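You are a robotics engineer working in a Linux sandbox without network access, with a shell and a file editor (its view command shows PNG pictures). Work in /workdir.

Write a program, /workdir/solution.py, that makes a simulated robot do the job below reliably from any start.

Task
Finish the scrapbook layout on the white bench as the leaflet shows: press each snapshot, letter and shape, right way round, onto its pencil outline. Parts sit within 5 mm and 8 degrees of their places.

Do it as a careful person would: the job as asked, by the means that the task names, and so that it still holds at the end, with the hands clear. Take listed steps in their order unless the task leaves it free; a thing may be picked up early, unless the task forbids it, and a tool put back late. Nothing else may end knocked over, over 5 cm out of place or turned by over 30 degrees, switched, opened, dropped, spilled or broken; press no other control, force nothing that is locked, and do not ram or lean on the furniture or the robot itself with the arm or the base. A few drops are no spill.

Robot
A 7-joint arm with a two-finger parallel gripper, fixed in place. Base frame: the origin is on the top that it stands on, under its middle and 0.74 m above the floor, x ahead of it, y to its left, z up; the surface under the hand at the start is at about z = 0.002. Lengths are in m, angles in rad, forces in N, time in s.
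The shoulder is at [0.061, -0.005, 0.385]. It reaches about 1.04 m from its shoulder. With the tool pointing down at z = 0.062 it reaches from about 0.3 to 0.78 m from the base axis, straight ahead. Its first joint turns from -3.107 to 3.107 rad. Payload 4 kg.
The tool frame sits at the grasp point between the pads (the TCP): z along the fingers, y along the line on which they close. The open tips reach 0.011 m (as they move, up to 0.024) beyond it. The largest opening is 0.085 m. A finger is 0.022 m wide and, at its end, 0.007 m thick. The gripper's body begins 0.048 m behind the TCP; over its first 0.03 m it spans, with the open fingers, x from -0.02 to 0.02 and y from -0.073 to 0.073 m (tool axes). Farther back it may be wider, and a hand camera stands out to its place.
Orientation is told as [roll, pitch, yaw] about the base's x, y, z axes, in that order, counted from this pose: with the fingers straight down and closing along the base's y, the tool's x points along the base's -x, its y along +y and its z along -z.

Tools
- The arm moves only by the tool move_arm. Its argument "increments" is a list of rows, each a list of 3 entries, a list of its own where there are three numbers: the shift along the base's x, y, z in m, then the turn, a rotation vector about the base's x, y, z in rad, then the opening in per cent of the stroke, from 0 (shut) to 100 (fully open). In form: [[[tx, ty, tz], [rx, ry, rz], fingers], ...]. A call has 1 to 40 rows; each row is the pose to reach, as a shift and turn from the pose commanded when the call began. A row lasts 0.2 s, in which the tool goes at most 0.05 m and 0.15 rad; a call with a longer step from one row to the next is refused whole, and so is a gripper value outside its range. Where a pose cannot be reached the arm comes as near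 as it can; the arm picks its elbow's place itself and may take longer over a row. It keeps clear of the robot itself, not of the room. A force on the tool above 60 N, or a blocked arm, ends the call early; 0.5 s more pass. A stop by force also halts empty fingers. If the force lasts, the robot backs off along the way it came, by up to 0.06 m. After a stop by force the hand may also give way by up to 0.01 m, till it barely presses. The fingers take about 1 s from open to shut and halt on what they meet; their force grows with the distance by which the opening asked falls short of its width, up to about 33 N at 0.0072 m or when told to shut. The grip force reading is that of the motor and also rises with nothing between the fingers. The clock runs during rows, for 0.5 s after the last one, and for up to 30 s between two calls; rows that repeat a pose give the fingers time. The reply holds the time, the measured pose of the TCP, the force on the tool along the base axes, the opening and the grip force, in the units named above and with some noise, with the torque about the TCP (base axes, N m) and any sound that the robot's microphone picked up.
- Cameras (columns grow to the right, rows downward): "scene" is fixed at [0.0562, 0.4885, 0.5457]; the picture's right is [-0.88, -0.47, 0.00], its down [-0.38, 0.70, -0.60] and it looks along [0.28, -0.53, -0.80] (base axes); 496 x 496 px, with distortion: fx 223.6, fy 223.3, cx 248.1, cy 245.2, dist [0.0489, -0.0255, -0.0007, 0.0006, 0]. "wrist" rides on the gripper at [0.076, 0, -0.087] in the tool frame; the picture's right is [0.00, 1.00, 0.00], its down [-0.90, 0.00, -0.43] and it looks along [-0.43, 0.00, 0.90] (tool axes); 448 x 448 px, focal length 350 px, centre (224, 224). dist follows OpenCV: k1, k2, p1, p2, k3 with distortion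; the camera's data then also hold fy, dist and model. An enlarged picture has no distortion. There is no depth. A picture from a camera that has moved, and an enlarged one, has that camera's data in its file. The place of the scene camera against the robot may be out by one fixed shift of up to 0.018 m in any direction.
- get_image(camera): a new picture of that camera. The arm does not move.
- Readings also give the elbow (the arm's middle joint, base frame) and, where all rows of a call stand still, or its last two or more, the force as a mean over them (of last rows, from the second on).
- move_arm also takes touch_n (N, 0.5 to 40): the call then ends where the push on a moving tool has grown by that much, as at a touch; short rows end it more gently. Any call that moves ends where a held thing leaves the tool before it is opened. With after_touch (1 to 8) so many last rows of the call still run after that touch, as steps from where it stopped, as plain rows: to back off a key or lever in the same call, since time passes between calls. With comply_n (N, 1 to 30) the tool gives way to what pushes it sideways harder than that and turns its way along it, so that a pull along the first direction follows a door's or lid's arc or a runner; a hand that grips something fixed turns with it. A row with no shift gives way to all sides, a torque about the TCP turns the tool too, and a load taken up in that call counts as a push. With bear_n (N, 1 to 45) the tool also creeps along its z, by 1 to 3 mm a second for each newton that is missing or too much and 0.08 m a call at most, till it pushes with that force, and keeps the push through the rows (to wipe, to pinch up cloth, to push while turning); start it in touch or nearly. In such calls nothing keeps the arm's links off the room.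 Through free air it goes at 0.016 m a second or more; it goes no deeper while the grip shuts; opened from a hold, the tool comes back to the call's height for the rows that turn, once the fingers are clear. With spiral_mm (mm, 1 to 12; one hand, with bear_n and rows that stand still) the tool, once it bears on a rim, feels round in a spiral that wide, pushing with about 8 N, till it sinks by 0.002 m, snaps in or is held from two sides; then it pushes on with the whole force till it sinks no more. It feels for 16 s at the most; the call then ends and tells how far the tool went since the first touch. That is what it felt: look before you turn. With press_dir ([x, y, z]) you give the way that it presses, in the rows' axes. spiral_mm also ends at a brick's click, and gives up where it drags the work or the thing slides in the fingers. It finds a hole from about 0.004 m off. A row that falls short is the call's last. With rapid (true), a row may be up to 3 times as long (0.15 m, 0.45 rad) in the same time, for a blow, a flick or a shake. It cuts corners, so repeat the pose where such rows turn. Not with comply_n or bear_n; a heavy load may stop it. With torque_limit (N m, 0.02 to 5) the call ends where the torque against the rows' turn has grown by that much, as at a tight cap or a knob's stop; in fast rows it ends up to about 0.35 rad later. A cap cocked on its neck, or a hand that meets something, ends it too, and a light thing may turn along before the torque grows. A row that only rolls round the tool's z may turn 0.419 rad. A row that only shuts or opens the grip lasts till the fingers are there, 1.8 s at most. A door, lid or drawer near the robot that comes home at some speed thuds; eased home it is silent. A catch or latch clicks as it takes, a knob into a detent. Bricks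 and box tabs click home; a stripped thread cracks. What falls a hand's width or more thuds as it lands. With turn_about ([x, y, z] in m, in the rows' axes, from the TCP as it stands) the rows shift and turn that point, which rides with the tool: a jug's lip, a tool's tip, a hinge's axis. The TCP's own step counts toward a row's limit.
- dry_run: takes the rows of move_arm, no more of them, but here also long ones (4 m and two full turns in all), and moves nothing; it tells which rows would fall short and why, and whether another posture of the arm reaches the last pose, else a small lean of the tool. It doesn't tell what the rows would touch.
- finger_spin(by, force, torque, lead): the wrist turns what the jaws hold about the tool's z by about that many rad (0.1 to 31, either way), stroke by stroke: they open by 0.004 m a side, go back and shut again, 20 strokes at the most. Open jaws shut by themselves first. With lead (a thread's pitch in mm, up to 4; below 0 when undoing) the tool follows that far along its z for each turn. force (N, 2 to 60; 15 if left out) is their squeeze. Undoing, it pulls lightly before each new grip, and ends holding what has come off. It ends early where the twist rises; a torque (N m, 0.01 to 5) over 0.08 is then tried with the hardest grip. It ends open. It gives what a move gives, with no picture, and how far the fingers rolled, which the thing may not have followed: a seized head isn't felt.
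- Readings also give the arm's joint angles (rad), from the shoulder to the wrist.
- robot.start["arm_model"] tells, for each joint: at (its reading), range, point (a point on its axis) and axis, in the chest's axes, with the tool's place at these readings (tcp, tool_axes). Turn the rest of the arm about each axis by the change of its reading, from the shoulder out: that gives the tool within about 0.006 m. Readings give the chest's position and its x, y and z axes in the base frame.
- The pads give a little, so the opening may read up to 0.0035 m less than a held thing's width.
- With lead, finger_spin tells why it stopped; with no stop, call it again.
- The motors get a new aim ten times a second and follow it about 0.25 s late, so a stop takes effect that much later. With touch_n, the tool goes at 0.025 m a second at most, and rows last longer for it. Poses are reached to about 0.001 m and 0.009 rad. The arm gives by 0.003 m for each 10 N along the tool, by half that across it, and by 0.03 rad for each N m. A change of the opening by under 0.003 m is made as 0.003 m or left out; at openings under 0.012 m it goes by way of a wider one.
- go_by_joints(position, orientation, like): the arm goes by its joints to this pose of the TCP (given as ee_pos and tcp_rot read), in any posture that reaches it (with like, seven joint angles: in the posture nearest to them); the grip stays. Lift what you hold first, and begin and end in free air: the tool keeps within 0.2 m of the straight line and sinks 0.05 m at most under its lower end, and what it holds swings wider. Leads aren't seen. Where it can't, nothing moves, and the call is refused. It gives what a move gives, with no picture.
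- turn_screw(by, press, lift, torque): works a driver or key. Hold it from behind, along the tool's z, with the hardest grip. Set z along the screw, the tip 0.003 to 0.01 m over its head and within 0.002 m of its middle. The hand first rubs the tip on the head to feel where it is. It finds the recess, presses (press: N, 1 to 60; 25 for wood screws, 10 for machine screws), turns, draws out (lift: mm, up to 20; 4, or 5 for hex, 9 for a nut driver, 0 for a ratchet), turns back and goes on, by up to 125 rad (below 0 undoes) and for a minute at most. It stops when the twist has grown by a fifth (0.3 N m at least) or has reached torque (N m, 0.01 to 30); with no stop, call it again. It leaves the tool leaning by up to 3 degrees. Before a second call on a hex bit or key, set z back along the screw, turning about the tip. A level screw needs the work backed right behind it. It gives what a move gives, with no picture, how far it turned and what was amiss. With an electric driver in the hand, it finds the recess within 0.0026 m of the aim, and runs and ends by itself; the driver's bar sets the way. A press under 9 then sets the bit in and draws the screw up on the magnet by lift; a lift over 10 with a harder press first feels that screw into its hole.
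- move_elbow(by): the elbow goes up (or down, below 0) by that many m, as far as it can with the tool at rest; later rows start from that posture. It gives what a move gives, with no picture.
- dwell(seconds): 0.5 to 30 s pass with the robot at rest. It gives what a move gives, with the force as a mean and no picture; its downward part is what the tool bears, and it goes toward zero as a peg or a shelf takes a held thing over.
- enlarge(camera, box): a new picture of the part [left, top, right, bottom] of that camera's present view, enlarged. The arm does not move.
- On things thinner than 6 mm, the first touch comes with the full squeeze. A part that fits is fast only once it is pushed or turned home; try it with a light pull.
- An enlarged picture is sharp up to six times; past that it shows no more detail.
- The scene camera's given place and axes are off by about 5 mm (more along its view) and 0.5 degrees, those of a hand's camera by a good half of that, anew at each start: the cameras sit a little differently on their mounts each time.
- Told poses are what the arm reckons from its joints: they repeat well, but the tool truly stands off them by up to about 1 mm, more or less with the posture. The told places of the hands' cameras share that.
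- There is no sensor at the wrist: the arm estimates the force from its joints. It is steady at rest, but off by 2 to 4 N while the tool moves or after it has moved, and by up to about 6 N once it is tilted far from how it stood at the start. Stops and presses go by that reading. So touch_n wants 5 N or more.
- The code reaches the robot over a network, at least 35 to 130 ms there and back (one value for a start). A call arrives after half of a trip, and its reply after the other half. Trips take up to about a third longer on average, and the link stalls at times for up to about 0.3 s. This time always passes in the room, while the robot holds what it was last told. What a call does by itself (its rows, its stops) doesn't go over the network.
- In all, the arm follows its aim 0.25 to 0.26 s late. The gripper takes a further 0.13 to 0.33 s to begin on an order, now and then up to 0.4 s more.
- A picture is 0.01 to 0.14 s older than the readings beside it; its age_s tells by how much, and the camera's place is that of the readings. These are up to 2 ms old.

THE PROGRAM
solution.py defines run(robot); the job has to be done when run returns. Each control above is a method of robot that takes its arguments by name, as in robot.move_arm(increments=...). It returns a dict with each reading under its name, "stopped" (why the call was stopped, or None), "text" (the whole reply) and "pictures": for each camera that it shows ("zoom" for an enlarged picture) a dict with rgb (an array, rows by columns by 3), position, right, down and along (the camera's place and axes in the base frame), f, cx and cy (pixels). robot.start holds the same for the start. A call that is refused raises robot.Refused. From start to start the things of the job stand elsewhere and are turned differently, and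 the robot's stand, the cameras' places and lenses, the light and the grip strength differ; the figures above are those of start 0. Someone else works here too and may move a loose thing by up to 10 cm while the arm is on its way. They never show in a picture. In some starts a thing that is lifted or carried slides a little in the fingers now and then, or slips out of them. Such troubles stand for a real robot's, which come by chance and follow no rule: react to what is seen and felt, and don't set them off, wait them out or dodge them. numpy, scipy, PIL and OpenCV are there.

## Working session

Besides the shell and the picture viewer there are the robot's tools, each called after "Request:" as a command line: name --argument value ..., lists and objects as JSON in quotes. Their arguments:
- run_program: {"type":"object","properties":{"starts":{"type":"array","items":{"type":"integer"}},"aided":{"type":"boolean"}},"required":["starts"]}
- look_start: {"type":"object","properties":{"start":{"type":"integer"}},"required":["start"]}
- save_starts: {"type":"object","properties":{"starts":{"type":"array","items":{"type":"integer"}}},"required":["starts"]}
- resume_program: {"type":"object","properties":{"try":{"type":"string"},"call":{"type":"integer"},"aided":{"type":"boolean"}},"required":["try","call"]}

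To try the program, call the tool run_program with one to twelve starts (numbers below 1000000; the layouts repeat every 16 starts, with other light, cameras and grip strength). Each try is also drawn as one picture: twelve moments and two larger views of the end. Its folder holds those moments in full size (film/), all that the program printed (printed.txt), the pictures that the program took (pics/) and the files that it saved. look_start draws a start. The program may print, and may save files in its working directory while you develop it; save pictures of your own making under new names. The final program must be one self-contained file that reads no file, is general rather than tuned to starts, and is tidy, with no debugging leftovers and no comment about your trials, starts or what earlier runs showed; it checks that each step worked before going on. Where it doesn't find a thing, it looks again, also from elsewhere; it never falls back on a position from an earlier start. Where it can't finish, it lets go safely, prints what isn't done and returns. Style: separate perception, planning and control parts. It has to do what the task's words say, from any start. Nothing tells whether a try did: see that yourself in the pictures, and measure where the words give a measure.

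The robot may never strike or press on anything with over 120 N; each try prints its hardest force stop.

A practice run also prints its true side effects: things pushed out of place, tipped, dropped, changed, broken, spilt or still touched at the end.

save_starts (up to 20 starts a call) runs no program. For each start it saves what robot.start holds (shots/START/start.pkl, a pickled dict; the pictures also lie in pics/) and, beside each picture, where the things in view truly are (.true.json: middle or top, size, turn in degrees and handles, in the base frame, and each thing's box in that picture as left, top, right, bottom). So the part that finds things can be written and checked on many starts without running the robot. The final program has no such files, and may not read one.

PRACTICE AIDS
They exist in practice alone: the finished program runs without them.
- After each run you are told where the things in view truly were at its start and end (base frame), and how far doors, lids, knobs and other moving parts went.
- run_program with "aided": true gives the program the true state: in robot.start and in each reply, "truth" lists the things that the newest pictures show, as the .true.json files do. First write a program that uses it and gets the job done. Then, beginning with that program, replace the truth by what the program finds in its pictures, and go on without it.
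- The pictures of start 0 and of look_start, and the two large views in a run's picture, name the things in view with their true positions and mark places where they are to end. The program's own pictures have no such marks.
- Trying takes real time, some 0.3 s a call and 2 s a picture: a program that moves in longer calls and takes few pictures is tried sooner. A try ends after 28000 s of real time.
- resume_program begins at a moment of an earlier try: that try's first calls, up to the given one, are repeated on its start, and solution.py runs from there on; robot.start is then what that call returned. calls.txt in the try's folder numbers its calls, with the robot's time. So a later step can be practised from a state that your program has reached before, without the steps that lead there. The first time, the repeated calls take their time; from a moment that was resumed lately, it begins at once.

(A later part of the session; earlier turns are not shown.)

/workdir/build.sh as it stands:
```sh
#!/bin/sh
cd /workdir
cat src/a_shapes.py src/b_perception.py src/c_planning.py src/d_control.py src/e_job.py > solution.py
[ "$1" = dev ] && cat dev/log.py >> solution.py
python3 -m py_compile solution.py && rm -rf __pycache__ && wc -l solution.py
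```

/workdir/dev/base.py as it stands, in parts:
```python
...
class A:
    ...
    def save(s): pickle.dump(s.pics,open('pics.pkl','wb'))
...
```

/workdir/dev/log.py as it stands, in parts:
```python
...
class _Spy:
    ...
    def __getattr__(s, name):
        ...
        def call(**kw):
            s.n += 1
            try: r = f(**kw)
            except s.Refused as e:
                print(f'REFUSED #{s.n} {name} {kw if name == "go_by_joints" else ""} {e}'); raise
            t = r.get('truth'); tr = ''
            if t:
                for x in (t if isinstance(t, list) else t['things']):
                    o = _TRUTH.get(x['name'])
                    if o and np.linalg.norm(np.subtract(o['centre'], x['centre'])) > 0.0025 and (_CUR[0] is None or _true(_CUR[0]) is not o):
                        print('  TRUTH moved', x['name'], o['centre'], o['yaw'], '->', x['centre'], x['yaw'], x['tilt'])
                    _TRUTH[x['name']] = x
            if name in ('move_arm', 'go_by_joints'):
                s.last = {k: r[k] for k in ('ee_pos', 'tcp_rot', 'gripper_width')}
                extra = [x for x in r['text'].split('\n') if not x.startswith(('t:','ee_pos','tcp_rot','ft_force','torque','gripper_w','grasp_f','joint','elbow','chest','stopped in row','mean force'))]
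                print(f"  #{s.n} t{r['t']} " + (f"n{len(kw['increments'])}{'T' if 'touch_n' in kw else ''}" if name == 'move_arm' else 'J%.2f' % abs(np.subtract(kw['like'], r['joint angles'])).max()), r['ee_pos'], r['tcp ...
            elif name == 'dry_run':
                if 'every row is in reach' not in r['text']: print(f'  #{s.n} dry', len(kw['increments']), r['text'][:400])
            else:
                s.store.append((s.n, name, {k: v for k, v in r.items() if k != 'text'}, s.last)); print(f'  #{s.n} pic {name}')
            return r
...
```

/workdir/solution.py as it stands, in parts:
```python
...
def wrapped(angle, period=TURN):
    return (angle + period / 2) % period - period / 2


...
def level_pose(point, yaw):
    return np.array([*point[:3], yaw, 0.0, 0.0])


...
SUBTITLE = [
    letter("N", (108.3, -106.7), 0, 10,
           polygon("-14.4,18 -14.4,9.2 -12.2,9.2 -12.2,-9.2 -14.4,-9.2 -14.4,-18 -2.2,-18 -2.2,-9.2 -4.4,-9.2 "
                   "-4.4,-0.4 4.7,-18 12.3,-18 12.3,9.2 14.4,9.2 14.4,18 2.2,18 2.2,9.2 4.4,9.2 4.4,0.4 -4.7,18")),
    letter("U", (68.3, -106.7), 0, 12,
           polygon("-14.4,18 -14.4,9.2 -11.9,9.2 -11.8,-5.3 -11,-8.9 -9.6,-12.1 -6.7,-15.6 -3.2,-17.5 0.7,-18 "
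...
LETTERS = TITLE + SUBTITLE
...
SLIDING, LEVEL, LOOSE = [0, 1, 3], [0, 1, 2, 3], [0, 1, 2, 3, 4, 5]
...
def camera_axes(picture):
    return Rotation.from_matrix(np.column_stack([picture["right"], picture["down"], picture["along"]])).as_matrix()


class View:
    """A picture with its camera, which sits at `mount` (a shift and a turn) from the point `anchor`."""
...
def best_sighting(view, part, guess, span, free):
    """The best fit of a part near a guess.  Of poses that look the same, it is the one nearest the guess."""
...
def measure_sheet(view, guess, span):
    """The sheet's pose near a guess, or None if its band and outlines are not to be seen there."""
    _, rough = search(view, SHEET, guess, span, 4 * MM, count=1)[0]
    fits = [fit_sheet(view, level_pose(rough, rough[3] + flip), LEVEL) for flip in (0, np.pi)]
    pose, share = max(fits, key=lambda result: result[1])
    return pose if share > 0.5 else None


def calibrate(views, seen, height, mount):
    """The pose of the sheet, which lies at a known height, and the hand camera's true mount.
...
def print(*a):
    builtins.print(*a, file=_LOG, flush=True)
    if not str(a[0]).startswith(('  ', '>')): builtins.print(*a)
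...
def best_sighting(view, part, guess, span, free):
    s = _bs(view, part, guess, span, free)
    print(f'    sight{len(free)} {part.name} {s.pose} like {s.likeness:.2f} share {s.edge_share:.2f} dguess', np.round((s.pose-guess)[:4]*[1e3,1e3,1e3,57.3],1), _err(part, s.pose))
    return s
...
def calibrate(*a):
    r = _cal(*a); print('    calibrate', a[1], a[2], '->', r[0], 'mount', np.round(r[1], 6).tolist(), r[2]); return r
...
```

```bash
cd /workdir && cat > dev/t6.py <<'EOF'
import pickle,re,time,numpy as np,sys
exec(open('solution.py').read().split('# ---- development')[0])
np.set_printoptions(precision=2,suppress=True,linewidth=200)
for run,k,true in (('008_start0',0,[0.31,0.12,0.004,-np.pi/2]),('010_start1',1,[0.31,0.17,0.004,-np.pi/2]),('010_start9',9,[0.31,0.02,0.004,-np.pi/2]),('010_start3',3,[0.3751,-0.0636,0.004,-np.pi*0.75])):
    s=pickle.load(open(f'shots/{k}/start.pkl','rb')); true=level_pose(true,true[3])
    p=s['pictures']['wrist']; lever=camera_axes(p).T@(p['position']-np.array(s['ee_pos']))
    mount=np.append(lever,np.zeros(3))
    store=pickle.load(open(f'runs/{run}/store.pkl','rb'))
    st=[x for x in store if 'wrist' in x[2]['pictures']]
    views=[View(r['pictures']['wrist'],last['ee_pos'],mount) for n,name,r,last in st[:3]]
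    t=time.time(); seen=measure_sheet(views[0],true,0.08)
    sheet,m,disc=calibrate(views,seen,0.004,mount)
    e=sheet-true; e[3]=wrapped(e[3])
    print(run,'err',e[:4]*[1e3,1e3,1e3,57.3],'mount',(m-mount)*([1e3]*3+[57.3]*3),'discord %.2f'%disc,'t %.1f'%(time.time()-t))
    if k==1:
        S={n:(r,last) for n,name,r,last in store}
        for n,part,g in ((305,SUBTITLE[1],[0.27,0.219,0.014]),(363,SUBTITLE[2],[0.225,0.385,0.014]),(347,SUBTITLE[2],[0.24,0.527,0.014])):
            r,last=S[n]; v=View(r['pictures']['zoom'],last['ee_pos'],m); t=time.time()
            b=best_sighting(v,part,level_pose(g,-1.57),0.01,LOOSE); print(n,b.pose*([1e3]*3+[57.3]*3),round(b.likeness,2),round(b.edge_share,2),'t %.2f'%(time.time()-t))
            print('   rivals',[(o.name[-1],round(float(x.likeness),2),round(float(x.edge_share),2)) for o in LETTERS for x in [best_sighting(v,o,b.pose,0.005,LOOSE)]])
EOF
python3 dev/t6.py
```

```text
008_start0 err [ 0.2  -0.11  0.    0.04] mount [ 1.12  0.91 -4.34  0.12  0.29  0.07] discord 0.11 t 2.4
010_start1 err [ 0.15 -0.31  0.   -0.21] mount [ 0.22 -0.88 -6.73 -0.06  0.26 -0.15] discord 0.20 t 2.4
305 [269.9  217.5   15.88 -86.43  15.1    5.06] 0.98 1.0 t 0.21
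   rivals [('P', 0.54, 0.51), ('O', 0.78, 0.48), ('R', 0.63, 0.49), ('C', 0.66, 0.45), ('N', 0.55, 0.41), ('U', 0.98, 1.0), ('F', 0.43, 0.42)]
363 [223.64 384.2   18.3  -91.51  -0.35 -22.09] 0.99 1.0 t 0.18
   rivals [('P', 0.84, 0.66), ('O', 0.22, 0.23), ('R', 0.63, 0.55), ('C', 0.37, 0.21), ('N', 0.47, 0.32), ('U', 0.42, 0.33), ('F', 0.99, 1.0)]
347 [239.64 526.24  20.05 -89.07   0.12  -3.15] 0.99 1.0 t 0.17
   rivals [('P', 0.84, 0.66), ('O', 0.23, 0.22), ('R', 0.63, 0.51), ('C', 0.37, 0.2), ('N', 0.46, 0.32), ('U', 0.43, 0.35), ('F', 0.99, 1.0)]
010_start9 err [ 0.1  -0.04  0.   -0.04] mount [ 2.3   0.24  0.16  0.09 -0.08 -0.01] discord 0.17 t 2.2
010_start3 err [ 0.17 -0.02  0.   -0.21] mount [ 1.39 -4.89 10.01 -0.06 -0.22 -0.02] discord 0.08 t 2.3
```

```bash
cd /workdir && ls runs/010_start9/pics | wc -l; ls runs/010_start9/pics | head -8; du -sh runs/010_start9/*; df -h /workdir | tail -1; free -m; cat runs/010_start1/printed.txt | tail -8 | cut -c1-300
```

```text
292
000_scene.json
000_scene.png
000_wrist.json
000_wrist.png
001_scene.json
001_scene.png
005_wrist.json
005_wrist.png
12K	runs/010_start9/calls.txt
2.2M	runs/010_start9/film
1.2M	runs/010_start9/film.png
96K	runs/010_start9/log.txt
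37M	runs/010_start9/pics
4.0K	runs/010_start9/printed.txt
68K	runs/010_start9/solution.py
84M	runs/010_start9/store.pkl
/dev/vda        252G  2.0G   80G   3% /
               total        used        free      shared  buff/cache   available
Mem:            3984         305        3346          13         553        3679
Swap:              0           0           0
While laying the letter U: stopped in row 15: the held thing left the tool; the commanded pose is now the measured one
While laying the letter F: stopped in row 4: the held thing left the tool; the commanded pose is now the measured one
While laying the letter F: stopped in row 10: the held thing left the tool; the commanded pose is now the measured one
While laying the letter F: it slipped out of the fingers
All parts are pressed onto their outlines.
real 1043 cpu 82 calls 574
```

```bash
cd /workdir && python3 - <<'EOF'
p='dev/log.py'; s=open(p).read()
s=s.replace("s.store.append((s.n, name, {k: v for k, v in r.items() if k != 'text'}, s.last))","s.store.append((s.n, name, {c: {k: v for k, v in p.items() if k != 'rgb'} for c, p in r['pictures'].items()}, s.last))")
open(p,'w').write(s)
EOF
cat > dev/show.py <<'EOF'
import glob,sys,numpy as np
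from PIL import Image
ims=[np.array(Image.open(glob.glob(f'{sys.argv[1]}/pics/{int(n):03d}_*.png')[0]).convert('RGB').resize((448,448))) for n in sys.argv[2:]]
while len(ims)%3 and len(ims)>3: ims.append(np.zeros_like(ims[0]))
Image.fromarray(np.vstack([np.hstack(ims[i:i+3]) for i in range(0,len(ims),3)])).save('v/a.png')
EOF
./build.sh dev
```

```text
1450 solution.py
```

Request:
run_program --starts '[1,2,3,4,5,6]' --aided true

```text
start 1: the program ran to its end; ended at 1006 s after 824 calls; force stops 0; side effects: sp p is still touched; picture: runs/011_start1/film.png
truly, at the start (base frame, m): foam sticker c middle [0.318, 0.461, 0.014], turned -90.0 degrees; foam sticker r middle [0.396, 0.527, 0.014], turned -90.0 degrees; foam sticker o middle [0.24, 0.395, 0.014], turned -90.0 degrees; foam sticker p middle [0.318, 0.527, 0.014], turned -90.0 degrees; foam sticker f middle [0.24, 0.527, 0.014], turned -90.0 degrees; foam sticker u middle [0.396, 0.461, 0.014], turned -90.0 degrees; foam sticker n middle [0.318, 0.395, 0.014], turned -90.0 degrees; teal framed snapshot middle [0.39, -0.112, 0.014], turned -90.0 degrees; pink framed snapshot middle [0.27, -0.065, 0.014], turned -90.0 degrees; green framed snapshot middle [0.27, -0.16, 0.014], turned -90.0 degrees; red foam heart middle [0.237, 0.461, 0.014], turned -90.0 degrees; blue foam flower middle [0.396, 0.395, 0.015], turned -90.0 degrees
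truly, at the end (base frame, m): foam sticker c middle [0.318, 0.461, 0.014], turned -90.0 degrees; foam sticker r middle [0.396, 0.527, 0.014], turned -90.0 degrees; foam sticker o middle [0.24, 0.395, 0.014], turned -90.0 degrees; foam sticker p middle [0.3, 0.126, 0.249], turned -161.0 degrees; foam sticker f middle [0.24, 0.527, 0.014], turned -90.0 degrees; foam sticker u middle [0.396, 0.461, 0.014], turned -90.0 degrees; foam sticker n middle [0.318, 0.395, 0.014], turned -90.0 degrees; teal framed snapshot middle [0.309, 0.259, 0.007], turned -90.0 degrees; pink framed snapshot middle [0.309, 0.171, 0.007], turned -90.0 degrees; green framed snapshot middle [0.31, 0.082, 0.007], turned -90.0 degrees; red foam heart middle [0.237, 0.461, 0.014], turned -90.0 degrees; blue foam flower middle [0.396, 0.395, 0.015], turned -90.0 degrees; pencil marked layout sheet middle [0.31, 0.17, 0.004], turned -90.0 degrees; scrapbook layout leaflet middle [0.589, 0.12, 0.133], turned -90.0 degrees
68, 2.081623247039129, 0.3652507723983289, 0.7373659657543528, -1.3820170114153811]} it found no way there; nothing moved
While laying the letter P: the letter P is not to be seen
REFUSED #457 go_by_joints {'position': [0.17492183580910517, 0.3573923873520922, 0.28801149554613137], 'orientation': [-1.7947592560130232e-05, 0.29975024774693027, -2.800000000996355], 'like': [1.579498105768927, 0.22522739717078313, 0.12039561874564968, 2.081623247039129, 0.3652507723983289, 0.7373659657543528, -1.3820170114153811]} it found no way there; nothing moved
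While laying the letter P: the letter P is not to be seen
REFUSED #536 go_by_joints {'position': [0.17492183580910517, 0.3573923873520922, 0.28801149554613137], 'orientation': [-1.7947592560130232e-05, 0.29975024774693027, -2.800000000996355], 'like': [1.579498105768927, 0.22522739717078313, 0.12039561874564968, 2.081623247039129, 0.3652507723983289, 0.7373659657543528, -1.3820170114153811]} it found no way there; nothing moved
While laying the letter P: the letter P is not to be seen
REFUSED #615 go_by_joints {'position': [0.17492183580910517, 0.3573923873520922, 0.28801149554613137], 'orientation': [-1.7947592560130232e-05, 0.29975024774693027, -2.800000000996355], 'like': [1.579498105768927, 0.22522739717078313, 0.12039561874564968, 2.081623247039129, 0.3652507723983289, 0.7373659657543528, -1.3820170114153811]} it found no way there; nothing moved
While laying the letter P: the letter P is not to be seen
REFUSED #694 go_by_joints {'position': [0.17492183580910517, 0.3573923873520922, 0.28801149554613137], 'orientation': [-1.7947592560130232e-05, 0.29975024774693027, -2.800000000996355], 'like': [1.579498105768927, 0.22522739717078313, 0.12039561874564968, 2.081623247039129, 0.3652507723983289, 0.7373659657543528, -1.3820170114153811]} it found no way there; nothing moved
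While laying the letter P: the letter P is not to be seen
REFUSED #773 go_by_joints {'position': [0.17492183580910517, 0.3573923873520922, 0.28801149554613137], 'orientation': [-1.7947592560130232e-05, 0.29975024774693027, -2.800000000996355], 'like': [1.579498105768927, 0.22522739717078313, 0.12039561874564968, 2.081623247039129, 0.3652507723983289, 0.7373659657543528, -1.3820170114153811]} it found no way there; nothing moved
While laying the letter P: the letter P is not to be seen
Giving up: laying the letter P failed
Not done: letter P, letter O, letter R, letter C, letter N, letter U, letter F, flower, heart
real 1535 cpu 208 calls 824

start 2: the program ran to its end; ended at 1419 s after 1396 calls; force stops 0; side effects: none; picture: runs/011_start2/film.png
truly, at the start (base frame, m): foam sticker c middle [0.318, 0.461, 0.014], turned -90.0 degrees; foam sticker r middle [0.396, 0.527, 0.014], turned -90.0 degrees; foam sticker o middle [0.24, 0.395, 0.014], turned -90.0 degrees; foam sticker p middle [0.318, 0.527, 0.014], turned -90.0 degrees; foam sticker f middle [0.24, 0.527, 0.014], turned -90.0 degrees; foam sticker u middle [0.396, 0.461, 0.014], turned -90.0 degrees; foam sticker n middle [0.318, 0.395, 0.014], turned -90.0 degrees; teal framed snapshot middle [0.39, -0.112, 0.014], turned -90.0 degrees; pink framed snapshot middle [0.27, -0.065, 0.014], turned -90.0 degrees; green framed snapshot middle [0.27, -0.16, 0.014], turned -90.0 degrees; red foam heart middle [0.237, 0.461, 0.014], turned -90.0 degrees; blue foam flower middle [0.396, 0.395, 0.015], turned -90.0 degrees; scrapbook layout leaflet middle [0.585, 0.201, 0.133], turned -91.0 degrees; pencil marked layout sheet middle [0.31, 0.17, 0.004], turned -90.0 degrees
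truly, at the end (base frame, m): foam sticker c middle [0.318, 0.461, 0.014], turned -90.0 degrees; foam sticker r middle [0.396, 0.527, 0.014], turned -90.0 degrees; foam sticker o middle [0.24, 0.395, 0.014], turned -90.0 degrees; foam sticker p middle [0.318, 0.527, 0.014], turned -90.0 degrees; foam sticker f middle [0.24, 0.527, 0.014], turned -90.0 degrees; foam sticker u middle [0.396, 0.461, 0.014], turned -90.0 degrees; foam sticker n middle [0.318, 0.395, 0.014], turned -90.0 degrees; teal framed snapshot middle [0.39, -0.112, 0.014], turned -90.0 degrees; pink framed snapshot middle [0.276, -0.029, 0.011], turned -90.0 degrees; green framed snapshot middle [0.311, 0.082, 0.007], turned -90.0 degrees; red foam heart middle [0.237, 0.461, 0.014], turned -90.0 degrees; blue foam flower middle [0.396, 0.395, 0.015], turned -90.0 degrees; pencil marked layout sheet middle [0.31, 0.17, 0.004], turned -90.0 degrees; scrapbook layout leaflet middle [0.585, 0.201, 0.133], turned -91.0 degrees
 no way there; nothing moved
While laying the pink snapshot: the fingers met something beside it
REFUSED #624 go_by_joints {'position': [0.17316565029292041, 0.3646599195469132, 0.28775982519335885], 'orientation': [2.9574629643924766e-05, 0.2997901387358559, -3.0000000266430313], 'like': [1.6059398498127737, 0.27561259343673594, 0.12790143453115554, 2.01107350597579, 0.35527120412774194, 0.8196936282896201, -1.581429767027959]} it found no way there; nothing moved
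While laying the pink snapshot: the fingers met something beside it
REFUSED #807 go_by_joints {'position': [0.17316565029292041, 0.3646599195469132, 0.28775982519335885], 'orientation': [2.9574629643924766e-05, 0.2997901387358559, -3.0000000266430313], 'like': [1.6059398498127737, 0.27561259343673594, 0.12790143453115554, 2.01107350597579, 0.35527120412774194, 0.8196936282896201, -1.581429767027959]} it found no way there; nothing moved
While laying the pink snapshot: the fingers met something beside it
REFUSED #988 go_by_joints {'position': [0.17316565029292041, 0.3646599195469132, 0.28775982519335885], 'orientation': [2.9574629643924766e-05, 0.2997901387358559, -3.0000000266430313], 'like': [1.6059398498127737, 0.27561259343673594, 0.12790143453115554, 2.01107350597579, 0.35527120412774194, 0.8196936282896201, -1.581429767027959]} it found no way there; nothing moved
While laying the pink snapshot: the fingers met something beside it
REFUSED #1171 go_by_joints {'position': [0.17316565029292041, 0.3646599195469132, 0.28775982519335885], 'orientation': [2.9574629643924766e-05, 0.2997901387358559, -3.0000000266430313], 'like': [1.6059398498127737, 0.27561259343673594, 0.12790143453115554, 2.01107350597579, 0.35527120412774194, 0.8196936282896201, -1.581429767027959]} it found no way there; nothing moved
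While laying the pink snapshot: the fingers met something beside it
REFUSED #1357 go_by_joints {'position': [0.17316565029292041, 0.3646599195469132, 0.28775982519335885], 'orientation': [2.9574629643924766e-05, 0.2997901387358559, -3.0000000266430313], 'like': [1.6059398498127737, 0.27561259343673594, 0.12790143453115554, 2.01107350597579, 0.35527120412774194, 0.8196936282896201, -1.581429767027959]} it found no way there; nothing moved
While laying the pink snapshot: the fingers met something beside it
Giving up: laying the pink snapshot failed
Not done: pink snapshot, teal snapshot, letter P, letter O, letter R, letter C, letter N, letter U, letter F, flower, heart
real 2253 cpu 583 calls 1396

start 3: the program ran to its end; ended at 744 s after 579 calls; force stops 0; side effects: none; picture: runs/011_start3/film.png
truly, at the start (base frame, m): foam sticker c middle [0.586, 0.136, 0.014], turned -135.0 degrees; foam sticker r middle [0.688, 0.128, 0.014], turned -135.0 degrees; foam sticker o middle [0.484, 0.145, 0.014], turned -135.0 degrees; foam sticker p middle [0.633, 0.183, 0.014], turned -135.0 degrees; foam sticker f middle [0.578, 0.238, 0.014], turned -135.0 degrees; foam sticker u middle [0.641, 0.081, 0.014], turned -135.0 degrees; foam sticker n middle [0.54, 0.09, 0.014], turned -135.0 degrees; teal framed snapshot middle [0.232, -0.32, 0.014], turned -135.0 degrees; pink framed snapshot middle [0.18, -0.202, 0.014], turned -135.0 degrees; green framed snapshot middle [0.113, -0.269, 0.014], turned -135.0 degrees; red foam heart middle [0.529, 0.194, 0.014], turned -135.0 degrees; blue foam flower middle [0.595, 0.035, 0.015], turned -135.0 degrees; scrapbook layout leaflet middle [0.63, -0.187, 0.133], turned -134.0 degrees; pencil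 marked layout sheet middle [0.375, -0.064, 0.004], turned -135.0 degrees
truly, at the end (base frame, m): foam sticker c middle [0.526, -0.064, 0.008], turned -135.0 degrees; foam sticker r middle [0.5, -0.09, 0.008], turned -135.0 degrees; foam sticker o middle [0.47, -0.12, 0.008], turned -132.0 degrees; foam sticker p middle [0.442, -0.148, 0.008], turned -135.0 degrees; foam sticker f middle [0.279, -0.01, 0.008], turned -135.0 degrees; foam sticker u middle [0.25, -0.038, 0.008], turned -135.0 degrees; foam sticker n middle [0.223, -0.064, 0.008], turned -136.0 degrees; teal framed snapshot middle [0.438, -0.001, 0.007], turned -136.0 degrees; pink framed snapshot middle [0.375, -0.064, 0.007], turned -135.0 degrees; green framed snapshot middle [0.312, -0.126, 0.007], turned -135.0 degrees; red foam heart middle [0.378, -0.207, 0.007], turned -135.0 degrees; blue foam flower middle [0.363, 0.076, 0.008], turned -136.0 degrees; pencil marked layout sheet middle [0.375, -0.064, 0.004], turned -135.0 degrees; scrapbook layout leaflet middle [0.63, -0.187, 0.133], turned -134.0 degrees
While laying the letter R: stopped in row 4: the held thing left the tool; the commanded pose is now the measured one
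While laying the letter U: stopped in row 11: the held thing left the tool; the commanded pose is now the measured one
All parts are pressed onto their outlines.
real 967 cpu 59 calls 579

start 4: the program ran to its end; ended at 550 s after 421 calls; force stops 0; side effects: none; picture: runs/011_start4/film.png
truly, at the start (base frame, m): foam sticker c middle [0.318, 0.411, 0.014], turned -90.0 degrees; foam sticker r middle [0.396, 0.477, 0.014], turned -90.0 degrees; foam sticker o middle [0.24, 0.345, 0.014], turned -90.0 degrees; foam sticker p middle [0.318, 0.477, 0.014], turned -90.0 degrees; foam sticker f middle [0.24, 0.477, 0.014], turned -90.0 degrees; foam sticker u middle [0.396, 0.411, 0.014], turned -90.0 degrees; foam sticker n middle [0.318, 0.345, 0.014], turned -90.0 degrees; teal framed snapshot middle [0.39, -0.162, 0.014], turned -90.0 degrees; pink framed snapshot middle [0.27, -0.115, 0.014], turned -90.0 degrees; green framed snapshot middle [0.27, -0.21, 0.014], turned -90.0 degrees; red foam heart middle [0.237, 0.411, 0.014], turned -90.0 degrees; blue foam flower middle [0.396, 0.345, 0.015], turned -90.0 degrees; pencil marked layout sheet middle [0.31, 0.12, 0.004], turned -90.0 degrees
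truly, at the end (base frame, m): foam sticker c middle [0.318, 0.411, 0.014], turned -90.0 degrees; foam sticker r middle [0.396, 0.477, 0.014], turned -90.0 degrees; foam sticker o middle [0.24, 0.345, 0.014], turned -90.0 degrees; foam sticker p middle [0.318, 0.477, 0.014], turned -90.0 degrees; foam sticker f middle [0.24, 0.477, 0.014], turned -90.0 degrees; foam sticker u middle [0.396, 0.411, 0.014], turned -90.0 degrees; foam sticker n middle [0.318, 0.345, 0.014], turned -90.0 degrees; teal framed snapshot middle [0.39, -0.162, 0.014], turned -90.0 degrees; pink framed snapshot middle [0.282, -0.023, 0.007], turned -91.0 degrees; green framed snapshot middle [0.308, 0.033, 0.007], turned -91.0 degrees; red foam heart middle [0.237, 0.411, 0.014], turned -90.0 degrees; blue foam flower middle [0.396, 0.345, 0.015], turned -90.0 degrees; pencil marked layout sheet middle [0.31, 0.121, 0.004], turned -90.0 degrees; scrapbook layout leaflet middle [0.582, 0.115, 0.133], turned -91.0 degrees
While laying the pink snapshot: stopped in row 7: the held thing left the tool; the commanded pose is now the measured one
While laying the pink snapshot: it slipped out of the fingers
While laying the pink snapshot: it slipped out of the fingers
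While laying the pink snapshot: it slipped out of the fingers
While laying the pink snapshot: it slipped out of the fingers
While laying the pink snapshot: it slipped out of the fingers
While laying the pink snapshot: it slipped out of the fingers
REFUSED #394 go_by_joints {'position': [0.1733427166739731, 0.3293922341692849, 0.2880584167723087], 'orientation': [7.68806998003857e-05, 0.2998566719245712, 2.8831852975492422], 'like': [1.5795923255427218, 0.277521657535159, 0.1033345470820814, 2.0072816106797067, 0.3339506484126533, 0.9368154158584726, -1.9472917562821144]} it found no way there; nothing moved
While laying the pink snapshot: the fingers met something beside it
Giving up: laying the pink snapshot failed
Not done: pink snapshot, teal snapshot, letter P, letter O, letter R, letter C, letter N, letter U, letter F, flower, heart
real 719 cpu 113 calls 421

start 5: the program ran to its end; ended at 664 s after 493 calls; force stops 0; side effects: none; picture: runs/011_start5/film.png
truly, at the start (base frame, m): foam sticker c middle [0.318, 0.411, 0.014], turned -90.0 degrees; foam sticker r middle [0.396, 0.477, 0.014], turned -90.0 degrees; foam sticker o middle [0.24, 0.345, 0.014], turned -90.0 degrees; foam sticker p middle [0.318, 0.477, 0.014], turned -90.0 degrees; foam sticker f middle [0.24, 0.477, 0.014], turned -90.0 degrees; foam sticker u middle [0.396, 0.411, 0.014], turned -90.0 degrees; foam sticker n middle [0.318, 0.345, 0.014], turned -90.0 degrees; teal framed snapshot middle [0.39, -0.162, 0.014], turned -90.0 degrees; pink framed snapshot middle [0.27, -0.115, 0.014], turned -90.0 degrees; green framed snapshot middle [0.27, -0.21, 0.014], turned -90.0 degrees; red foam heart middle [0.237, 0.411, 0.014], turned -90.0 degrees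; blue foam flower middle [0.396, 0.345, 0.015], turned -90.0 degrees; scrapbook layout leaflet middle [0.58, 0.122, 0.133], turned -91.0 degrees; pencil marked layout sheet middle [0.31, 0.12, 0.004], turned -90.0 degrees
truly, at the end (base frame, m): foam sticker c middle [0.417, 0.227, 0.008], turned -90.0 degrees; foam sticker r middle [0.417, 0.186, 0.008], turned -91.0 degrees; foam sticker o middle [0.417, 0.147, 0.008], turned -89.0 degrees; foam sticker p middle [0.417, 0.107, 0.008], turned -91.0 degrees; foam sticker f middle [0.204, 0.093, 0.008], turned -91.0 degrees; foam sticker u middle [0.204, 0.053, 0.008], turned -91.0 degrees; foam sticker n middle [0.203, 0.012, 0.008], turned -91.0 degrees; teal framed snapshot middle [0.31, 0.208, 0.007], turned -90.0 degrees; pink framed snapshot middle [0.308, 0.12, 0.007], turned -91.0 degrees; green framed snapshot middle [0.31, 0.033, 0.007], turned -90.0 degrees; red foam heart middle [0.413, 0.021, 0.007], turned -89.0 degrees; blue foam flower middle [0.203, 0.211, 0.008], turned -90.0 degrees; pencil marked layout sheet middle [0.31, 0.12, 0.004], turned -90.0 degrees; scrapbook layout leaflet middle [0.58, 0.122, 0.133], turned -91.0 degrees
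While laying the letter N: stopped in row 17: the arm was blocked (upper arm on something outside); the commanded pose is now the measured one
All parts are pressed onto their outlines.
real 883 cpu 53 calls 493

start 6: the program ran to its end; ended at 745 s after 552 calls; force stops 0; side effects: none; picture: runs/011_start6/film.png
truly, at the start (base frame, m): foam sticker c middle [0.318, 0.411, 0.014], turned -90.0 degrees; foam sticker r middle [0.396, 0.477, 0.014], turned -90.0 degrees; foam sticker o middle [0.24, 0.345, 0.014], turned -90.0 degrees; foam sticker p middle [0.318, 0.477, 0.014], turned -90.0 degrees; foam sticker f middle [0.24, 0.477, 0.014], turned -90.0 degrees; foam sticker u middle [0.396, 0.411, 0.014], turned -90.0 degrees; foam sticker n middle [0.318, 0.345, 0.014], turned -90.0 degrees; teal framed snapshot middle [0.39, -0.162, 0.014], turned -90.0 degrees; pink framed snapshot middle [0.27, -0.115, 0.014], turned -90.0 degrees; green framed snapshot middle [0.27, -0.21, 0.014], turned -90.0 degrees; red foam heart middle [0.237, 0.411, 0.014], turned -90.0 degrees; blue foam flower middle [0.396, 0.345, 0.015], turned -90.0 degrees; scrapbook layout leaflet middle [0.58, 0.135, 0.133], turned -90.0 degrees; pencil marked layout sheet middle [0.31, 0.12, 0.004], turned -90.0 degrees
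truly, at the end (base frame, m): foam sticker c middle [0.417, 0.227, 0.008], turned -90.0 degrees; foam sticker r middle [0.418, 0.187, 0.008], turned -91.0 degrees; foam sticker o middle [0.417, 0.148, 0.008], turned -87.0 degrees; foam sticker p middle [0.417, 0.109, 0.008], turned -91.0 degrees; foam sticker f middle [0.205, 0.092, 0.008], turned -90.0 degrees; foam sticker u middle [0.204, 0.052, 0.008], turned -91.0 degrees; foam sticker n middle [0.204, 0.012, 0.008], turned -91.0 degrees; teal framed snapshot middle [0.31, 0.208, 0.007], turned -90.0 degrees; pink framed snapshot middle [0.31, 0.12, 0.007], turned -90.0 degrees; green framed snapshot middle [0.311, 0.032, 0.007], turned -91.0 degrees; red foam heart middle [0.414, 0.021, 0.007], turned -90.0 degrees; blue foam flower middle [0.203, 0.21, 0.008], turned -90.0 degrees; pencil marked layout sheet middle [0.31, 0.12, 0.004], turned -90.0 degrees; scrapbook layout leaflet middle [0.58, 0.135, 0.133], turned -90.0 degrees
While laying the letter N: stopped in row 17: the arm was blocked (upper arm on something outside); the commanded pose is now the measured one
All parts are pressed onto their outlines.
real 969 cpu 58 calls 552
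```

```bash
cd /workdir && cat > dev/lg.sh <<'EOF'
#!/bin/sh
# lg.sh run from to : compact log lines
sed -n "$2,$3p" runs/$1/log.txt | sed -E 's/ +T$//; s/the commanded pose is.*//; s/, /,/g; s/ +/ /g' | cut -c1-${4:-190}
EOF
chmod +x dev/lg.sh; grep -n -m3 'While\|grasp letter P' runs/011_start1/log.txt | cut -c1-150; n=$(grep -n -m1 'grasp letter P' runs/011_start1/log.txt | cut -d: -f1); dev/lg.sh 011_start1 $((n-3)) $((n+22))
```

```text
198:While laying the teal snapshot: stopped in row 11: the held thing left the tool; the commanded pose is now the measured one
253:> grasp letter P grip 90 twist -6.28 lean 0.0 tip -2.0
431:While laying the letter P: the letter P is not to be seen
 #170 t237.0 n2 [0.3169,0.5313,0.0854] [0.005,0.004,-1.565] F [1.3,-0.9,-0.2] w 0.0525 0.0 q [1.11,1.01,-0.03,1.3,0.03,0.82,0.44] el 0.61
 #171 pic get_image
 sight3 letter P [ 0.318 0.5262 0.017 4.7118 -0.0095 0.001 ] like 0.98 share 0.95 dguess [ 0.3 0.2 0. -0.1] err [-0. -0.8 -1. -0. ] tilt 0
> grasp letter P grip 90 twist -6.28 lean 0.0 tip -2.0
 #173 t238.6 n3 [0.3184,0.5312,0.0475] [-0.002,0.0,-1.566] F [3.6,0.8,0.4] w 0.0525 0.0 q [1.1,1.08,-0.03,1.28,0.04,0.78,0.44] el 0.58
 #174 t240.3 n6T [0.3178,0.5315,0.0306] [-0.002,0.0,-1.566] F [1.8,-2.0,-0.1] w 0.0525 0.0 q [1.1,1.11,-0.03,1.28,0.04,0.75,0.44] el 0.57
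 #175 t242.1 n3 [0.3177,0.5316,0.0309] [0.0,0.0,-1.574] F [1.5,-0.7,1.4] w 0.0405 17.0 q [1.1,1.11,-0.03,1.28,0.04,0.75,0.43] el 0.57
 #176 t243.3 n3 [0.3177,0.5315,0.0308] [-0.002,0.0,-1.574] F [1.0,-0.8,1.3] w 0.0405 17.8 q [1.1,1.11,-0.03,1.28,0.04,0.75,0.43] el 0.57
> carry letter P grip 90 twist -6.28 lean 0.0 tip -2.0 
 #177 t244.7 n4 [0.3177,0.5313,0.0531] [-0.002,0.0,-1.574] F [0.8,-0.6,1.4] w 0.0405 17.7 q [1.1,1.07,-0.03,1.29,0.04,0.78,0.43] el 0.59
 #178 t248.7 n17 [0.4164,0.1634,0.0527] [0.004,-0.002,-1.566] F [1.9,0.3,-0.2] w 0.0405 17.9 q [0.38,0.84,-0.07,2.05,0.23,0.26,0.92] el 0.67
 #179 pic get_image
 sight3 letter P [0.4163 0.1584 0.0389 4.7235 0. 0. ] like 0.89 share 0.86 dguess [-0.1 0.1 0. 0.7] err [ 0.3 -0.6 -1.1 0.6] tilt 0
 #180 t250.2 n3 [0.4162,0.1631,0.0359] [0.003,-0.002,-1.581] F [1.3,0.3,0.1] w 0.0405 17.8 q [0.39,0.88,-0.06,2.05,0.23,0.22,0.91] el 0.65
 #181 t252.0 n5T [0.4161,0.163,0.0269] [0.001,-0.002,-1.581] F [0.9,1.0,0.0] w 0.0405 17.5 q [0.39,0.91,-0.05,2.04,0.23,0.2,0.91] el 0.64 stopped in row 5: the force on the tool changed by a
 #182 t253.2 n3 [0.416,0.1629,0.0268] [0.001,-0.002,-1.581] F [1.0,1.0,-1.0] w 0.0525 0.0 q [0.39,0.91,-0.05,2.04,0.23,0.2,0.91] el 0.64
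 #183 t254.4 n3 [0.4162,0.1628,0.0421] [0.003,-0.002,-1.581] F [1.2,-0.1,2.0] w 0.0525 0.2 q [0.38,0.87,-0.06,2.05,0.23,0.23,0.91] el 0.66
 #184 t255.6 n3 [0.4162,0.1631,0.0818] [0.003,-0.002,-1.581] F [1.4,-0.2,1.3] w 0.0525 0.0 q [0.36,0.77,-0.1,2.05,0.22,0.33,0.92] el 0.69
 #185 pic get_image
 sight3 letter P [0.4266 0.1447 0.0109 5.0105 0. 0. ] like 0.16 share 0.19 dguess [ 10.2 -13.6 0. 17.1] err [-11.4 -20.3 -54.1 18.1] tilt 89
> survey 
 #186 t258.8 J0.01 [0.4152,0.1217,0.2883] [0.004,0.298,-1.597] F [2.4,0.4,-0.5] w 0.0525 0.1 q [-0.03,0.28,-0.14,2.0,-0.35,0.84,1.67] el 0.79
 #187 t259.8 n2 [0.4154,0.1202,0.2878] [-0.004,0.305,-1.599] F [2.8,0.2,-0.3] w 0.0852 0.0 q [-0.04,0.29,-0.14,2.0,-0.35,0.85,1.68] el 0.79
 #188 pic get_image
 #189 pic enlarge
 sight6 letter P [0.5115 0.0728 0.0168 3.5864 0.0066 0.3372] like 0.65 share 0.23 dguess [ -1. 2.6 2.9 -64.5] err [ 56.5 -59.2 -267.2 -62.5] tilt 89
```

```bash
cd /workdir && n=$(grep -n -m1 'lay pink' runs/011_start2/log.txt | cut -d: -f1); dev/lg.sh 011_start2 $((n)) $((n+42)) 200 | grep -v ' pic '
```

```text
> lay pink snapshot
> approach pink snapshot 
 #88 t133.3 J0.00 [0.284,-0.0645,0.0851] [-0.002,-0.203,-3.139] F [1.6,0.2,-0.3] w 0.0684 0.0 q [-0.18,0.72,0.06,2.37,0.03,0.25,0.21] el 0.7
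 #89 t134.3 n2 [0.2853,-0.0639,0.0853] [0.0,-0.203,-3.139] F [1.6,0.2,-0.3] w 0.0684 0.1 q [-0.18,0.72,0.06,2.37,0.02,0.26,0.2] el 0.7
 sight3 pink snapshot [ 0.2696 -0.065 0.0177 4.7121 0.0012 -0.0001] like 0.83 share 0.91 dguess [-0.7 -0.4 0. -0.1] err [-0.4 0. 0.7 -0. ] tilt 0
> grasp pink snapshot grip 0 twist -7.85 lean -0.2 tip -2.0
 #92 t136.1 n3 [0.2732,-0.0649,0.0495] [0.0,-0.203,-3.141] F [1.0,0.1,-0.7] w 0.0684 0.1 q [-0.19,0.84,0.06,2.4,0.03,0.1,0.21] el 0.67
 #93 t137.9 n6T [0.273,-0.0655,0.0314] [-0.001,-0.195,-3.142] F [0.2,1.0,-0.2] w 0.0684 0.1 q [-0.2,0.9,0.06,2.4,0.03,0.03,0.21] el 0.65
 #94 t139.6 n3 [0.2732,-0.0651,0.0316] [0.006,-0.192,3.142] F [1.1,0.2,0.0] w 0.0559 18.4 q [-0.19,0.9,0.06,2.4,0.03,0.02,0.2] el 0.65
 #95 t140.8 n3 [0.2731,-0.0651,0.0316] [0.006,-0.192,3.142] F [0.9,0.4,0.2] w 0.0559 18.8 q [-0.19,0.9,0.06,2.4,0.03,0.02,0.2] el 0.65
> carry pink snapshot grip 0 twist -7.85 lean -0.2 tip -2.0 
 #96 t141.9 n3 [0.2731,-0.0651,0.0514] [-0.003,-0.196,-3.142] F [0.7,0.8,-1.5] w 0.0559 18.2 q [-0.2,0.83,0.05,2.41,0.03,0.09,0.21] el 0.67
 #97 t143.3 n11 [0.2919,0.0419,0.0511] [0.003,-0.195,3.141] F [1.0,0.0,-0.3] w 0.0517 0.0 q [0.14,0.83,-0.0,2.36,-0.14,0.14,0.0] el 0.67 stopped in row 5: the held thing left the tool; 
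 #98 t144.5 n3 [0.292,0.042,0.0511] [0.002,-0.196,-3.142] F [1.2,-0.4,-0.5] w 0.0517 0.0 q [0.14,0.83,-0.01,2.36,-0.14,0.14,0.0] el 0.67
 #99 t145.5 n2 [0.2918,0.042,0.0556] [0.002,-0.196,-3.142] F [1.1,-0.8,-1.3] w 0.0517 0.1 q [0.14,0.82,-0.0,2.36,-0.14,0.16,0.0] el 0.67
> survey 
 #100 t146.7 n3 [0.2918,0.042,0.0692] [0.002,-0.194,-3.142] F [0.5,-0.8,-1.4] w 0.0517 0.0 q [0.14,0.77,0.0,2.37,-0.14,0.2,-0.0] el 0.69
 #101 t149.9 J0.03 [0.2825,0.0429,0.2899] [0.002,0.197,3.084] F [0.8,1.3,0.4] w 0.0517 0.0 q [0.2,-0.16,-0.06,2.45,0.09,0.67,-0.39] el 0.8
 #102 t151.0 n2 [0.2827,0.0419,0.2902] [-0.002,0.206,3.082] F [0.2,0.8,0.8] w 0.0851 0.1 q [0.2,-0.17,-0.06,2.46,0.09,0.66,-0.38] el 0.8
 sight6 pink snapshot [ 0.2754 -0.0275 0.014 4.71 -0.1712 -0.0049] like 0.87 share 1.00 dguess [ 1. 0.6 0.4 -0.1] err [-0.6 1.5 -4. -0.1] tilt 10
 #105 t157.2 J0.05 [0.2703,-0.0453,0.2897] [0.0,0.1,1.283] F [1.0,-0.2,-1.1] w 0.0851 0.1 q [-0.13,-0.04,-0.05,2.33,0.13,0.87,-1.86] el 0.81
 #106 t158.2 n2 [0.2697,-0.044,0.2909] [0.0,0.1,1.284] F [1.2,-0.2,-1.9] w 0.0851 0.1 q [-0.13,-0.04,-0.05,2.33,0.12,0.88,-1.86] el 0.81
 sight6 pink snapshot [ 0.2755 -0.027 0.0138 4.7092 -0.1714 0.001 ] like 0.88 share 1.00 dguess [ 0.1 0.5 -0.2 -0. ] err [-0.5 2. -4.2 -0.2] tilt 10
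 triang pink snapshot [ 0.2754 -0.0273 0.0149 4.7091 -0.1779 -0.0022] tiltdeg 10.2 err [-0.6 1.7 -3.1 -0.2] tilt 10
While laying the pink snapshot: stopped in row 5: the held thing left the tool; 
> let_go
 #109 t160.0 n3 [0.2696,-0.044,0.2908] [0.0,0.1,1.284] F [1.2,0.2,-1.9] w 0.0851 0.2 q [-0.13,-0.04,-0.05,2.33,0.12,0.88,-1.86] el 0.81
> lay pink snapshot
> approach pink snapshot 
 #110 t166.8 J0.02 [0.296,-0.0275,0.0779] [0.005,-0.298,3.135] F [1.5,1.2,-1.0] w 0.0851 0.1 q [-0.07,0.77,0.02,2.26,0.03,0.41,0.05] el 0.69
 #111 t167.8 n2 [0.296,-0.0276,0.0779] [-0.003,-0.302,3.138] F [1.5,1.6,-1.2] w 0.0684 0.2 q [-0.08,0.77,0.02,2.26,0.03,0.41,0.06] el 0.69
 sight3 pink snapshot [ 0.2762 -0.0282 0.0149 4.7102 -0.1779 -0.0022] like 0.80 share 0.72 dguess [ 0.7 -0.9 0. 0.1] err [ 0.2 0.8 -3.1 -0.1] tilt 10
> grasp pink snapshot grip 0 twist -7.85 lean -0.3 tip -5.9
 #114 t169.6 n3 [0.2804,-0.0279,0.0459] [-0.003,-0.302,3.138] F [0.8,0.1,-0.8] w 0.0684 0.1 q [-0.08,0.87,0.02,2.3,0.03,0.27,0.06] el 0.66
 #115 t171.9 n7T [0.2797,-0.0283,0.03] [0.0,-0.302,-3.138] F [1.0,2.4,1.1] w 0.0684 0.2 q [-0.07,0.92,0.03,2.29,0.04,0.23,0.06] el 0.64 stopped in row 7: the force on the tool changed by as much as wa
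 #116 t173.1 n3 [0.2797,-0.0282,0.03] [-0.002,-0.302,-3.136] F [0.8,2.5,1.2] w 0.0684 0.3 q [-0.08,0.92,0.02,2.29,0.04,0.23,0.06] el 0.64
 #117 t174.5 n4 [0.2804,-0.0284,0.0545] [-0.003,-0.302,-3.136] F [0.7,0.8,-0.4] w 0.0684 0.1 q [-0.08,0.84,0.02,2.3,0.04,0.3,0.06] el 0.66
```

```bash
cd /workdir && n=$(grep -n -m1 'grasp pink' runs/011_start4/log.txt | cut -d: -f1); dev/lg.sh 011_start4 $((n)) $((n+62)) 200 | grep -v ' pic ' | sed -E 's/ q \[[^]]*\] el [0-9.]*//'
```

```text
> grasp pink snapshot grip 0 twist -7.85 lean -0.1 tip -2.1
 #91 t140.6 n3 [0.2708,-0.1142,0.0463] [0.006,-0.107,-3.142] F [-1.3,0.2,-0.2] w 0.068 0.0
 #92 t142.4 n6T [0.2723,-0.1146,0.0295] [-0.003,-0.103,-3.14] F [1.0,0.2,0.0] w 0.068 0.0
 #93 t144.5 n3 [0.272,-0.1148,0.0298] [-0.005,-0.105,-3.14] F [2.0,0.3,1.1] w 0.0561 18.0
 #94 t145.8 n3 [0.272,-0.1148,0.0298] [-0.005,-0.105,-3.14] F [1.9,0.6,1.1] w 0.0561 18.1
> carry pink snapshot grip 0 twist -7.85 lean -0.1 tip -2.1 
 #95 t147.2 n4 [0.2721,-0.1147,0.0512] [0.002,-0.103,-3.135] F [1.9,0.1,-1.4] w 0.0561 18.9
 #96 t149.1 n11 [0.2965,0.0394,0.0506] [0.007,-0.105,-3.135] F [0.4,-0.6,-1.7] w 0.0513 0.1 stopped in row 7: the held thing left the tool; 
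 #97 t150.3 n3 [0.2965,0.0395,0.0506] [-0.002,-0.101,-3.135] F [1.5,-0.2,-1.0] w 0.0513 0.1
 #98 t151.4 n2 [0.2967,0.0397,0.0552] [-0.002,-0.101,-3.135] F [2.8,0.6,-1.6] w 0.0513 0.1
> survey 
 #99 t152.6 n3 [0.2967,0.0395,0.0698] [-0.002,-0.101,-3.135] F [2.0,0.1,-0.9] w 0.0513 0.0
 #100 t155.8 J0.01 [0.2872,0.0398,0.2902] [0.0,0.199,3.088] F [0.3,2.9,0.1] w 0.0513 0.1
 #101 t157.4 n2 [0.2871,0.0398,0.2903] [0.0,0.197,3.079] F [0.2,2.6,0.4] w 0.0851 0.1
 sight6 pink snapshot [ 0.2833 -0.0297 0.0109 4.7248 -0.0058 -0.0036] like 0.87 share 1.00 dguess [-0.7 -1.6 -3. 0.6] err [-0.7 0.3 0.9 0.7] tilt 0
 #104 t163.7 J0.01 [0.2779,-0.0466,0.2867] [0.003,0.099,1.284] F [1.7,0.9,-1.2] w 0.0851 0.0
 #105 t164.8 n2 [0.2788,-0.0476,0.2868] [-0.005,0.101,1.285] F [1.2,1.2,-0.6] w 0.0851 0.0
 sight6 pink snapshot [ 0.2831 -0.0296 0.0107 4.7244 0.007 0.0044] like 0.88 share 1.00 dguess [-0.2 0.2 -0.2 -0. ] err [-0.9 0.4 0.7 0.7] tilt 0
 triang pink snapshot [ 0.2832 -0.0297 0.011 4.7238 0.0004 0.0004] tiltdeg 0.0 err [-0.8 0.3 1. 0.7] tilt 0
While laying the pink snapshot: stopped in row 7: the held thing left the tool; 
> let_go
 #108 t166.7 n3 [0.2788,-0.0476,0.2868] [-0.005,0.101,1.285] F [1.1,0.9,-0.7] w 0.0851 0.1
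> lay pink snapshot
> approach pink snapshot 
 #109 t173.7 J0.04 [0.3085,-0.0289,0.0803] [-0.002,-0.101,-3.133] F [2.2,-0.1,-0.6] w 0.0851 0.0
 #110 t174.8 n2 [0.3082,-0.0299,0.0802] [-0.002,-0.1,-3.133] F [1.5,-0.9,-0.8] w 0.0684 0.1
 sight3 pink snapshot [ 0.2828 -0.0296 0.0099 4.7241 0. 0. ] like 0.86 share 0.85 dguess [-0.4 0.1 0. 0. ] err [-1.2 0.4 -0.1 0.7] tilt 0
> grasp pink snapshot grip 0 twist -7.85 lean -0.1 tip 0.4
 #113 t176.9 n4 [0.3031,-0.0295,0.04] [-0.002,-0.101,-3.124] F [1.8,-1.0,1.5] w 0.0684 0.0
 #114 t178.6 n5T [0.3029,-0.0296,0.0269] [-0.007,-0.1,-3.122] F [1.5,-1.0,4.7] w 0.0693 1.6
 #115 t179.8 n3 [0.3034,-0.0259,0.0297] [-0.019,-0.096,-3.114] F [1.6,7.3,13.6] w 0.0557 6.5
 #116 t181.0 n3 [0.3032,-0.0262,0.0298] [-0.014,-0.093,-3.116] F [0.2,7.5,13.9] w 0.0561 7.1
> carry pink snapshot grip 0 twist -7.85 lean -0.1 tip 0.4 
 #117 t182.4 n4 [0.3028,-0.0299,0.0485] [0.012,-0.1,-3.126] F [2.6,-1.4,-2.5] w 0.0532 0.0
 #118 t183.7 n3 [0.3026,-0.0298,0.0484] [0.012,-0.102,-3.126] F [2.8,-1.4,-2.7] w 0.0532 0.0
 #119 t184.9 n3 [0.3026,-0.0298,0.0484] [0.012,-0.102,-3.126] F [2.6,-1.5,-2.6] w 0.0532 0.1
 #120 t186.0 n2 [0.3029,-0.0294,0.0544] [0.003,-0.098,-3.126] F [1.8,-0.4,-1.6] w 0.0532 0.0
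> survey 
 #121 t187.2 n3 [0.3025,-0.0294,0.0681] [0.003,-0.098,-3.126] F [2.2,-1.4,-1.3] w 0.0532 0.1
 #122 t190.4 J0.03 [0.2928,-0.0281,0.2904] [0.002,0.201,3.082] F [1.8,2.1,0.6] w 0.0532 0.0
 #123 t191.4 n2 [0.2942,-0.0284,0.2905] [0.002,0.201,3.082] F [1.3,0.9,-0.4] w 0.0851 0.0
 sight6 pink snapshot [ 0.2823 -0.0287 0.0113 4.7661 0.0005 -0.0068] like 0.87 share 1.00 dguess [-0.5 0.1 -2.6 2.4] err [-0.7 -0.7 1.3 0.1] tilt 0
 #126 t199.4 J0.09 [0.2534,-0.0641,0.284] [0.0,-0.002,0.881] F [2.0,0.8,0.6] w 0.0851 0.0
 #127 t200.4 n2 [0.2534,-0.064,0.284] [0.0,-0.002,0.883] F [2.0,0.8,0.8] w 0.0851 0.1
 sight6 pink snapshot [ 0.2819 -0.0287 0.011 4.7669 0.0036 0.0053] like 0.88 share 1.00 dguess [-0.5 -0.1 -0.3 0. ] err [-1.1 -0.7 1. 0.1] tilt 0
 triang pink snapshot [ 0.2821 -0.0286 0.0103 4.7661 0.0085 0.0018] tiltdeg 0.5 err [-0.9 -0.6 0.3 0.1] tilt 0
While laying the pink snapshot: it slipped out of the fingers
> let_go
 #130 t202.4 n3 [0.2534,-0.064,0.284] [0.0,-0.002,0.883] F [2.0,0.8,0.8] w 0.0851 0.0
> lay pink snapshot
> approach pink snapshot 
 #131 t209.7 J0.01 [0.2919,-0.0282,0.0799] [0.003,-0.199,-3.086] F [2.0,0.1,0.5] w 0.0851 0.0
 #132 t210.8 n2 [0.2932,-0.0277,0.0798] [0.003,-0.199,-3.086] F [1.9,-0.3,-1.0] w 0.068 0.1
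```

```bash
cd /workdir && for r in 011_start5 011_start6; do n=$(grep -n -m1 'arm was blocked' runs/$r/log.txt | cut -d: -f1); dev/lg.sh $r $((n-4)) $((n+3)) 230; done
```

```text
 #302 t406.1 n3 [0.3185,0.3378,0.0336] [-0.001,0.7,-1.562] F [-0.3,0.6,1.6] w 0.0364 4.2 q [0.04,1.25,-0.58,2.28,0.3,-0.5,1.11] el 0.52
 #303 t407.2 n3 [0.3185,0.3378,0.0336] [-0.001,0.7,-1.562] F [-0.1,0.8,1.7] w 0.0364 3.7 q [0.04,1.25,-0.58,2.28,0.3,-0.5,1.11] el 0.52
> carry letter N grip 90 twist -6.28 lean 0.7 tip -2.0 
 #304 t408.6 n4 [0.3181,0.3377,0.0535] [0.009,0.7,-1.564] F [1.1,2.2,0.5] w 0.0364 3.8 q [0.04,1.19,-0.6,2.31,0.28,-0.49,1.09] el 0.54
 #305 t413.7 n17 [0.2134,0.0327,0.055] [0.002,0.698,-1.541] F [2.2,2.4,-0.4] w 0.0364 3.4 q [-1.22,1.23,-0.51,2.5,0.99,0.09,1.48] el 0.53 stopped in row 17: the arm was blocked (upper arm on something outside ['the upper arm leant
 #306 t414.9 n3 [0.2135,0.0328,0.0549] [0.003,0.7,-1.541] F [2.3,2.3,-0.3] w 0.0364 3.5 q [-1.22,1.24,-0.51,2.5,0.99,0.09,1.48] el 0.53 ['hardest press of base,trunk or arm so far: 90 N','stops so far: 1']
> carry letter N grip 90 twist -6.28 lean 0.7 tip -2.0 
 #307 t415.9 n2 [0.2135,0.0328,0.0549] [0.003,0.7,-1.541] F [2.4,2.3,-0.3] w 0.0364 3.8 q [-1.22,1.24,-0.51,2.5,0.99,0.09,1.48] el 0.53 ['hardest press of base,trunk or arm so far: 90 N','stops so far: 1']
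 #339 t455.6 n3 [0.3186,0.3387,0.0312] [0.002,0.7,-1.567] F [0.9,2.5,1.5] w 0.036 4.0 q [0.04,1.26,-0.58,2.28,0.28,-0.52,1.13] el 0.52
 #340 t456.8 n3 [0.3186,0.3387,0.0312] [0.002,0.7,-1.567] F [1.0,2.6,1.4] w 0.036 4.1 q [0.04,1.26,-0.58,2.28,0.28,-0.52,1.13] el 0.52
> carry letter N grip 90 twist -6.28 lean 0.7 tip -2.1 
 #341 t458.1 n4 [0.3185,0.3384,0.0545] [0.002,0.7,-1.567] F [1.1,1.2,0.4] w 0.036 3.9 q [0.03,1.19,-0.61,2.31,0.26,-0.48,1.1] el 0.54
 #342 t462.7 n17 [0.2124,0.0217,0.0549] [0.009,0.702,-1.546] F [-1.0,-1.9,1.3] w 0.036 3.5 q [-1.29,1.24,-0.55,2.48,0.98,0.16,1.51] el 0.52 stopped in row 17: the arm was blocked (upper arm on something outside ['the upper arm lea
 #343 t463.9 n3 [0.2125,0.0213,0.0548] [0.007,0.7,-1.544] F [1.1,1.6,2.3] w 0.036 4.1 q [-1.3,1.24,-0.56,2.48,0.98,0.17,1.51] el 0.52 ['the upper arm leant on something,up to 46 N','hardest press of base,trunk or arm so far: 89 N'
> carry letter N grip 90 twist -6.28 lean 0.7 tip -2.1 
 #344 t464.9 n2 [0.2125,0.0214,0.0549] [-0.005,0.7,-1.548] F [2.7,2.0,1.2] w 0.036 3.5 q [-1.29,1.25,-0.57,2.48,0.97,0.18,1.51] el 0.52 ['hardest press of base,trunk or arm so far: 89 N','stops so far: 1']
```

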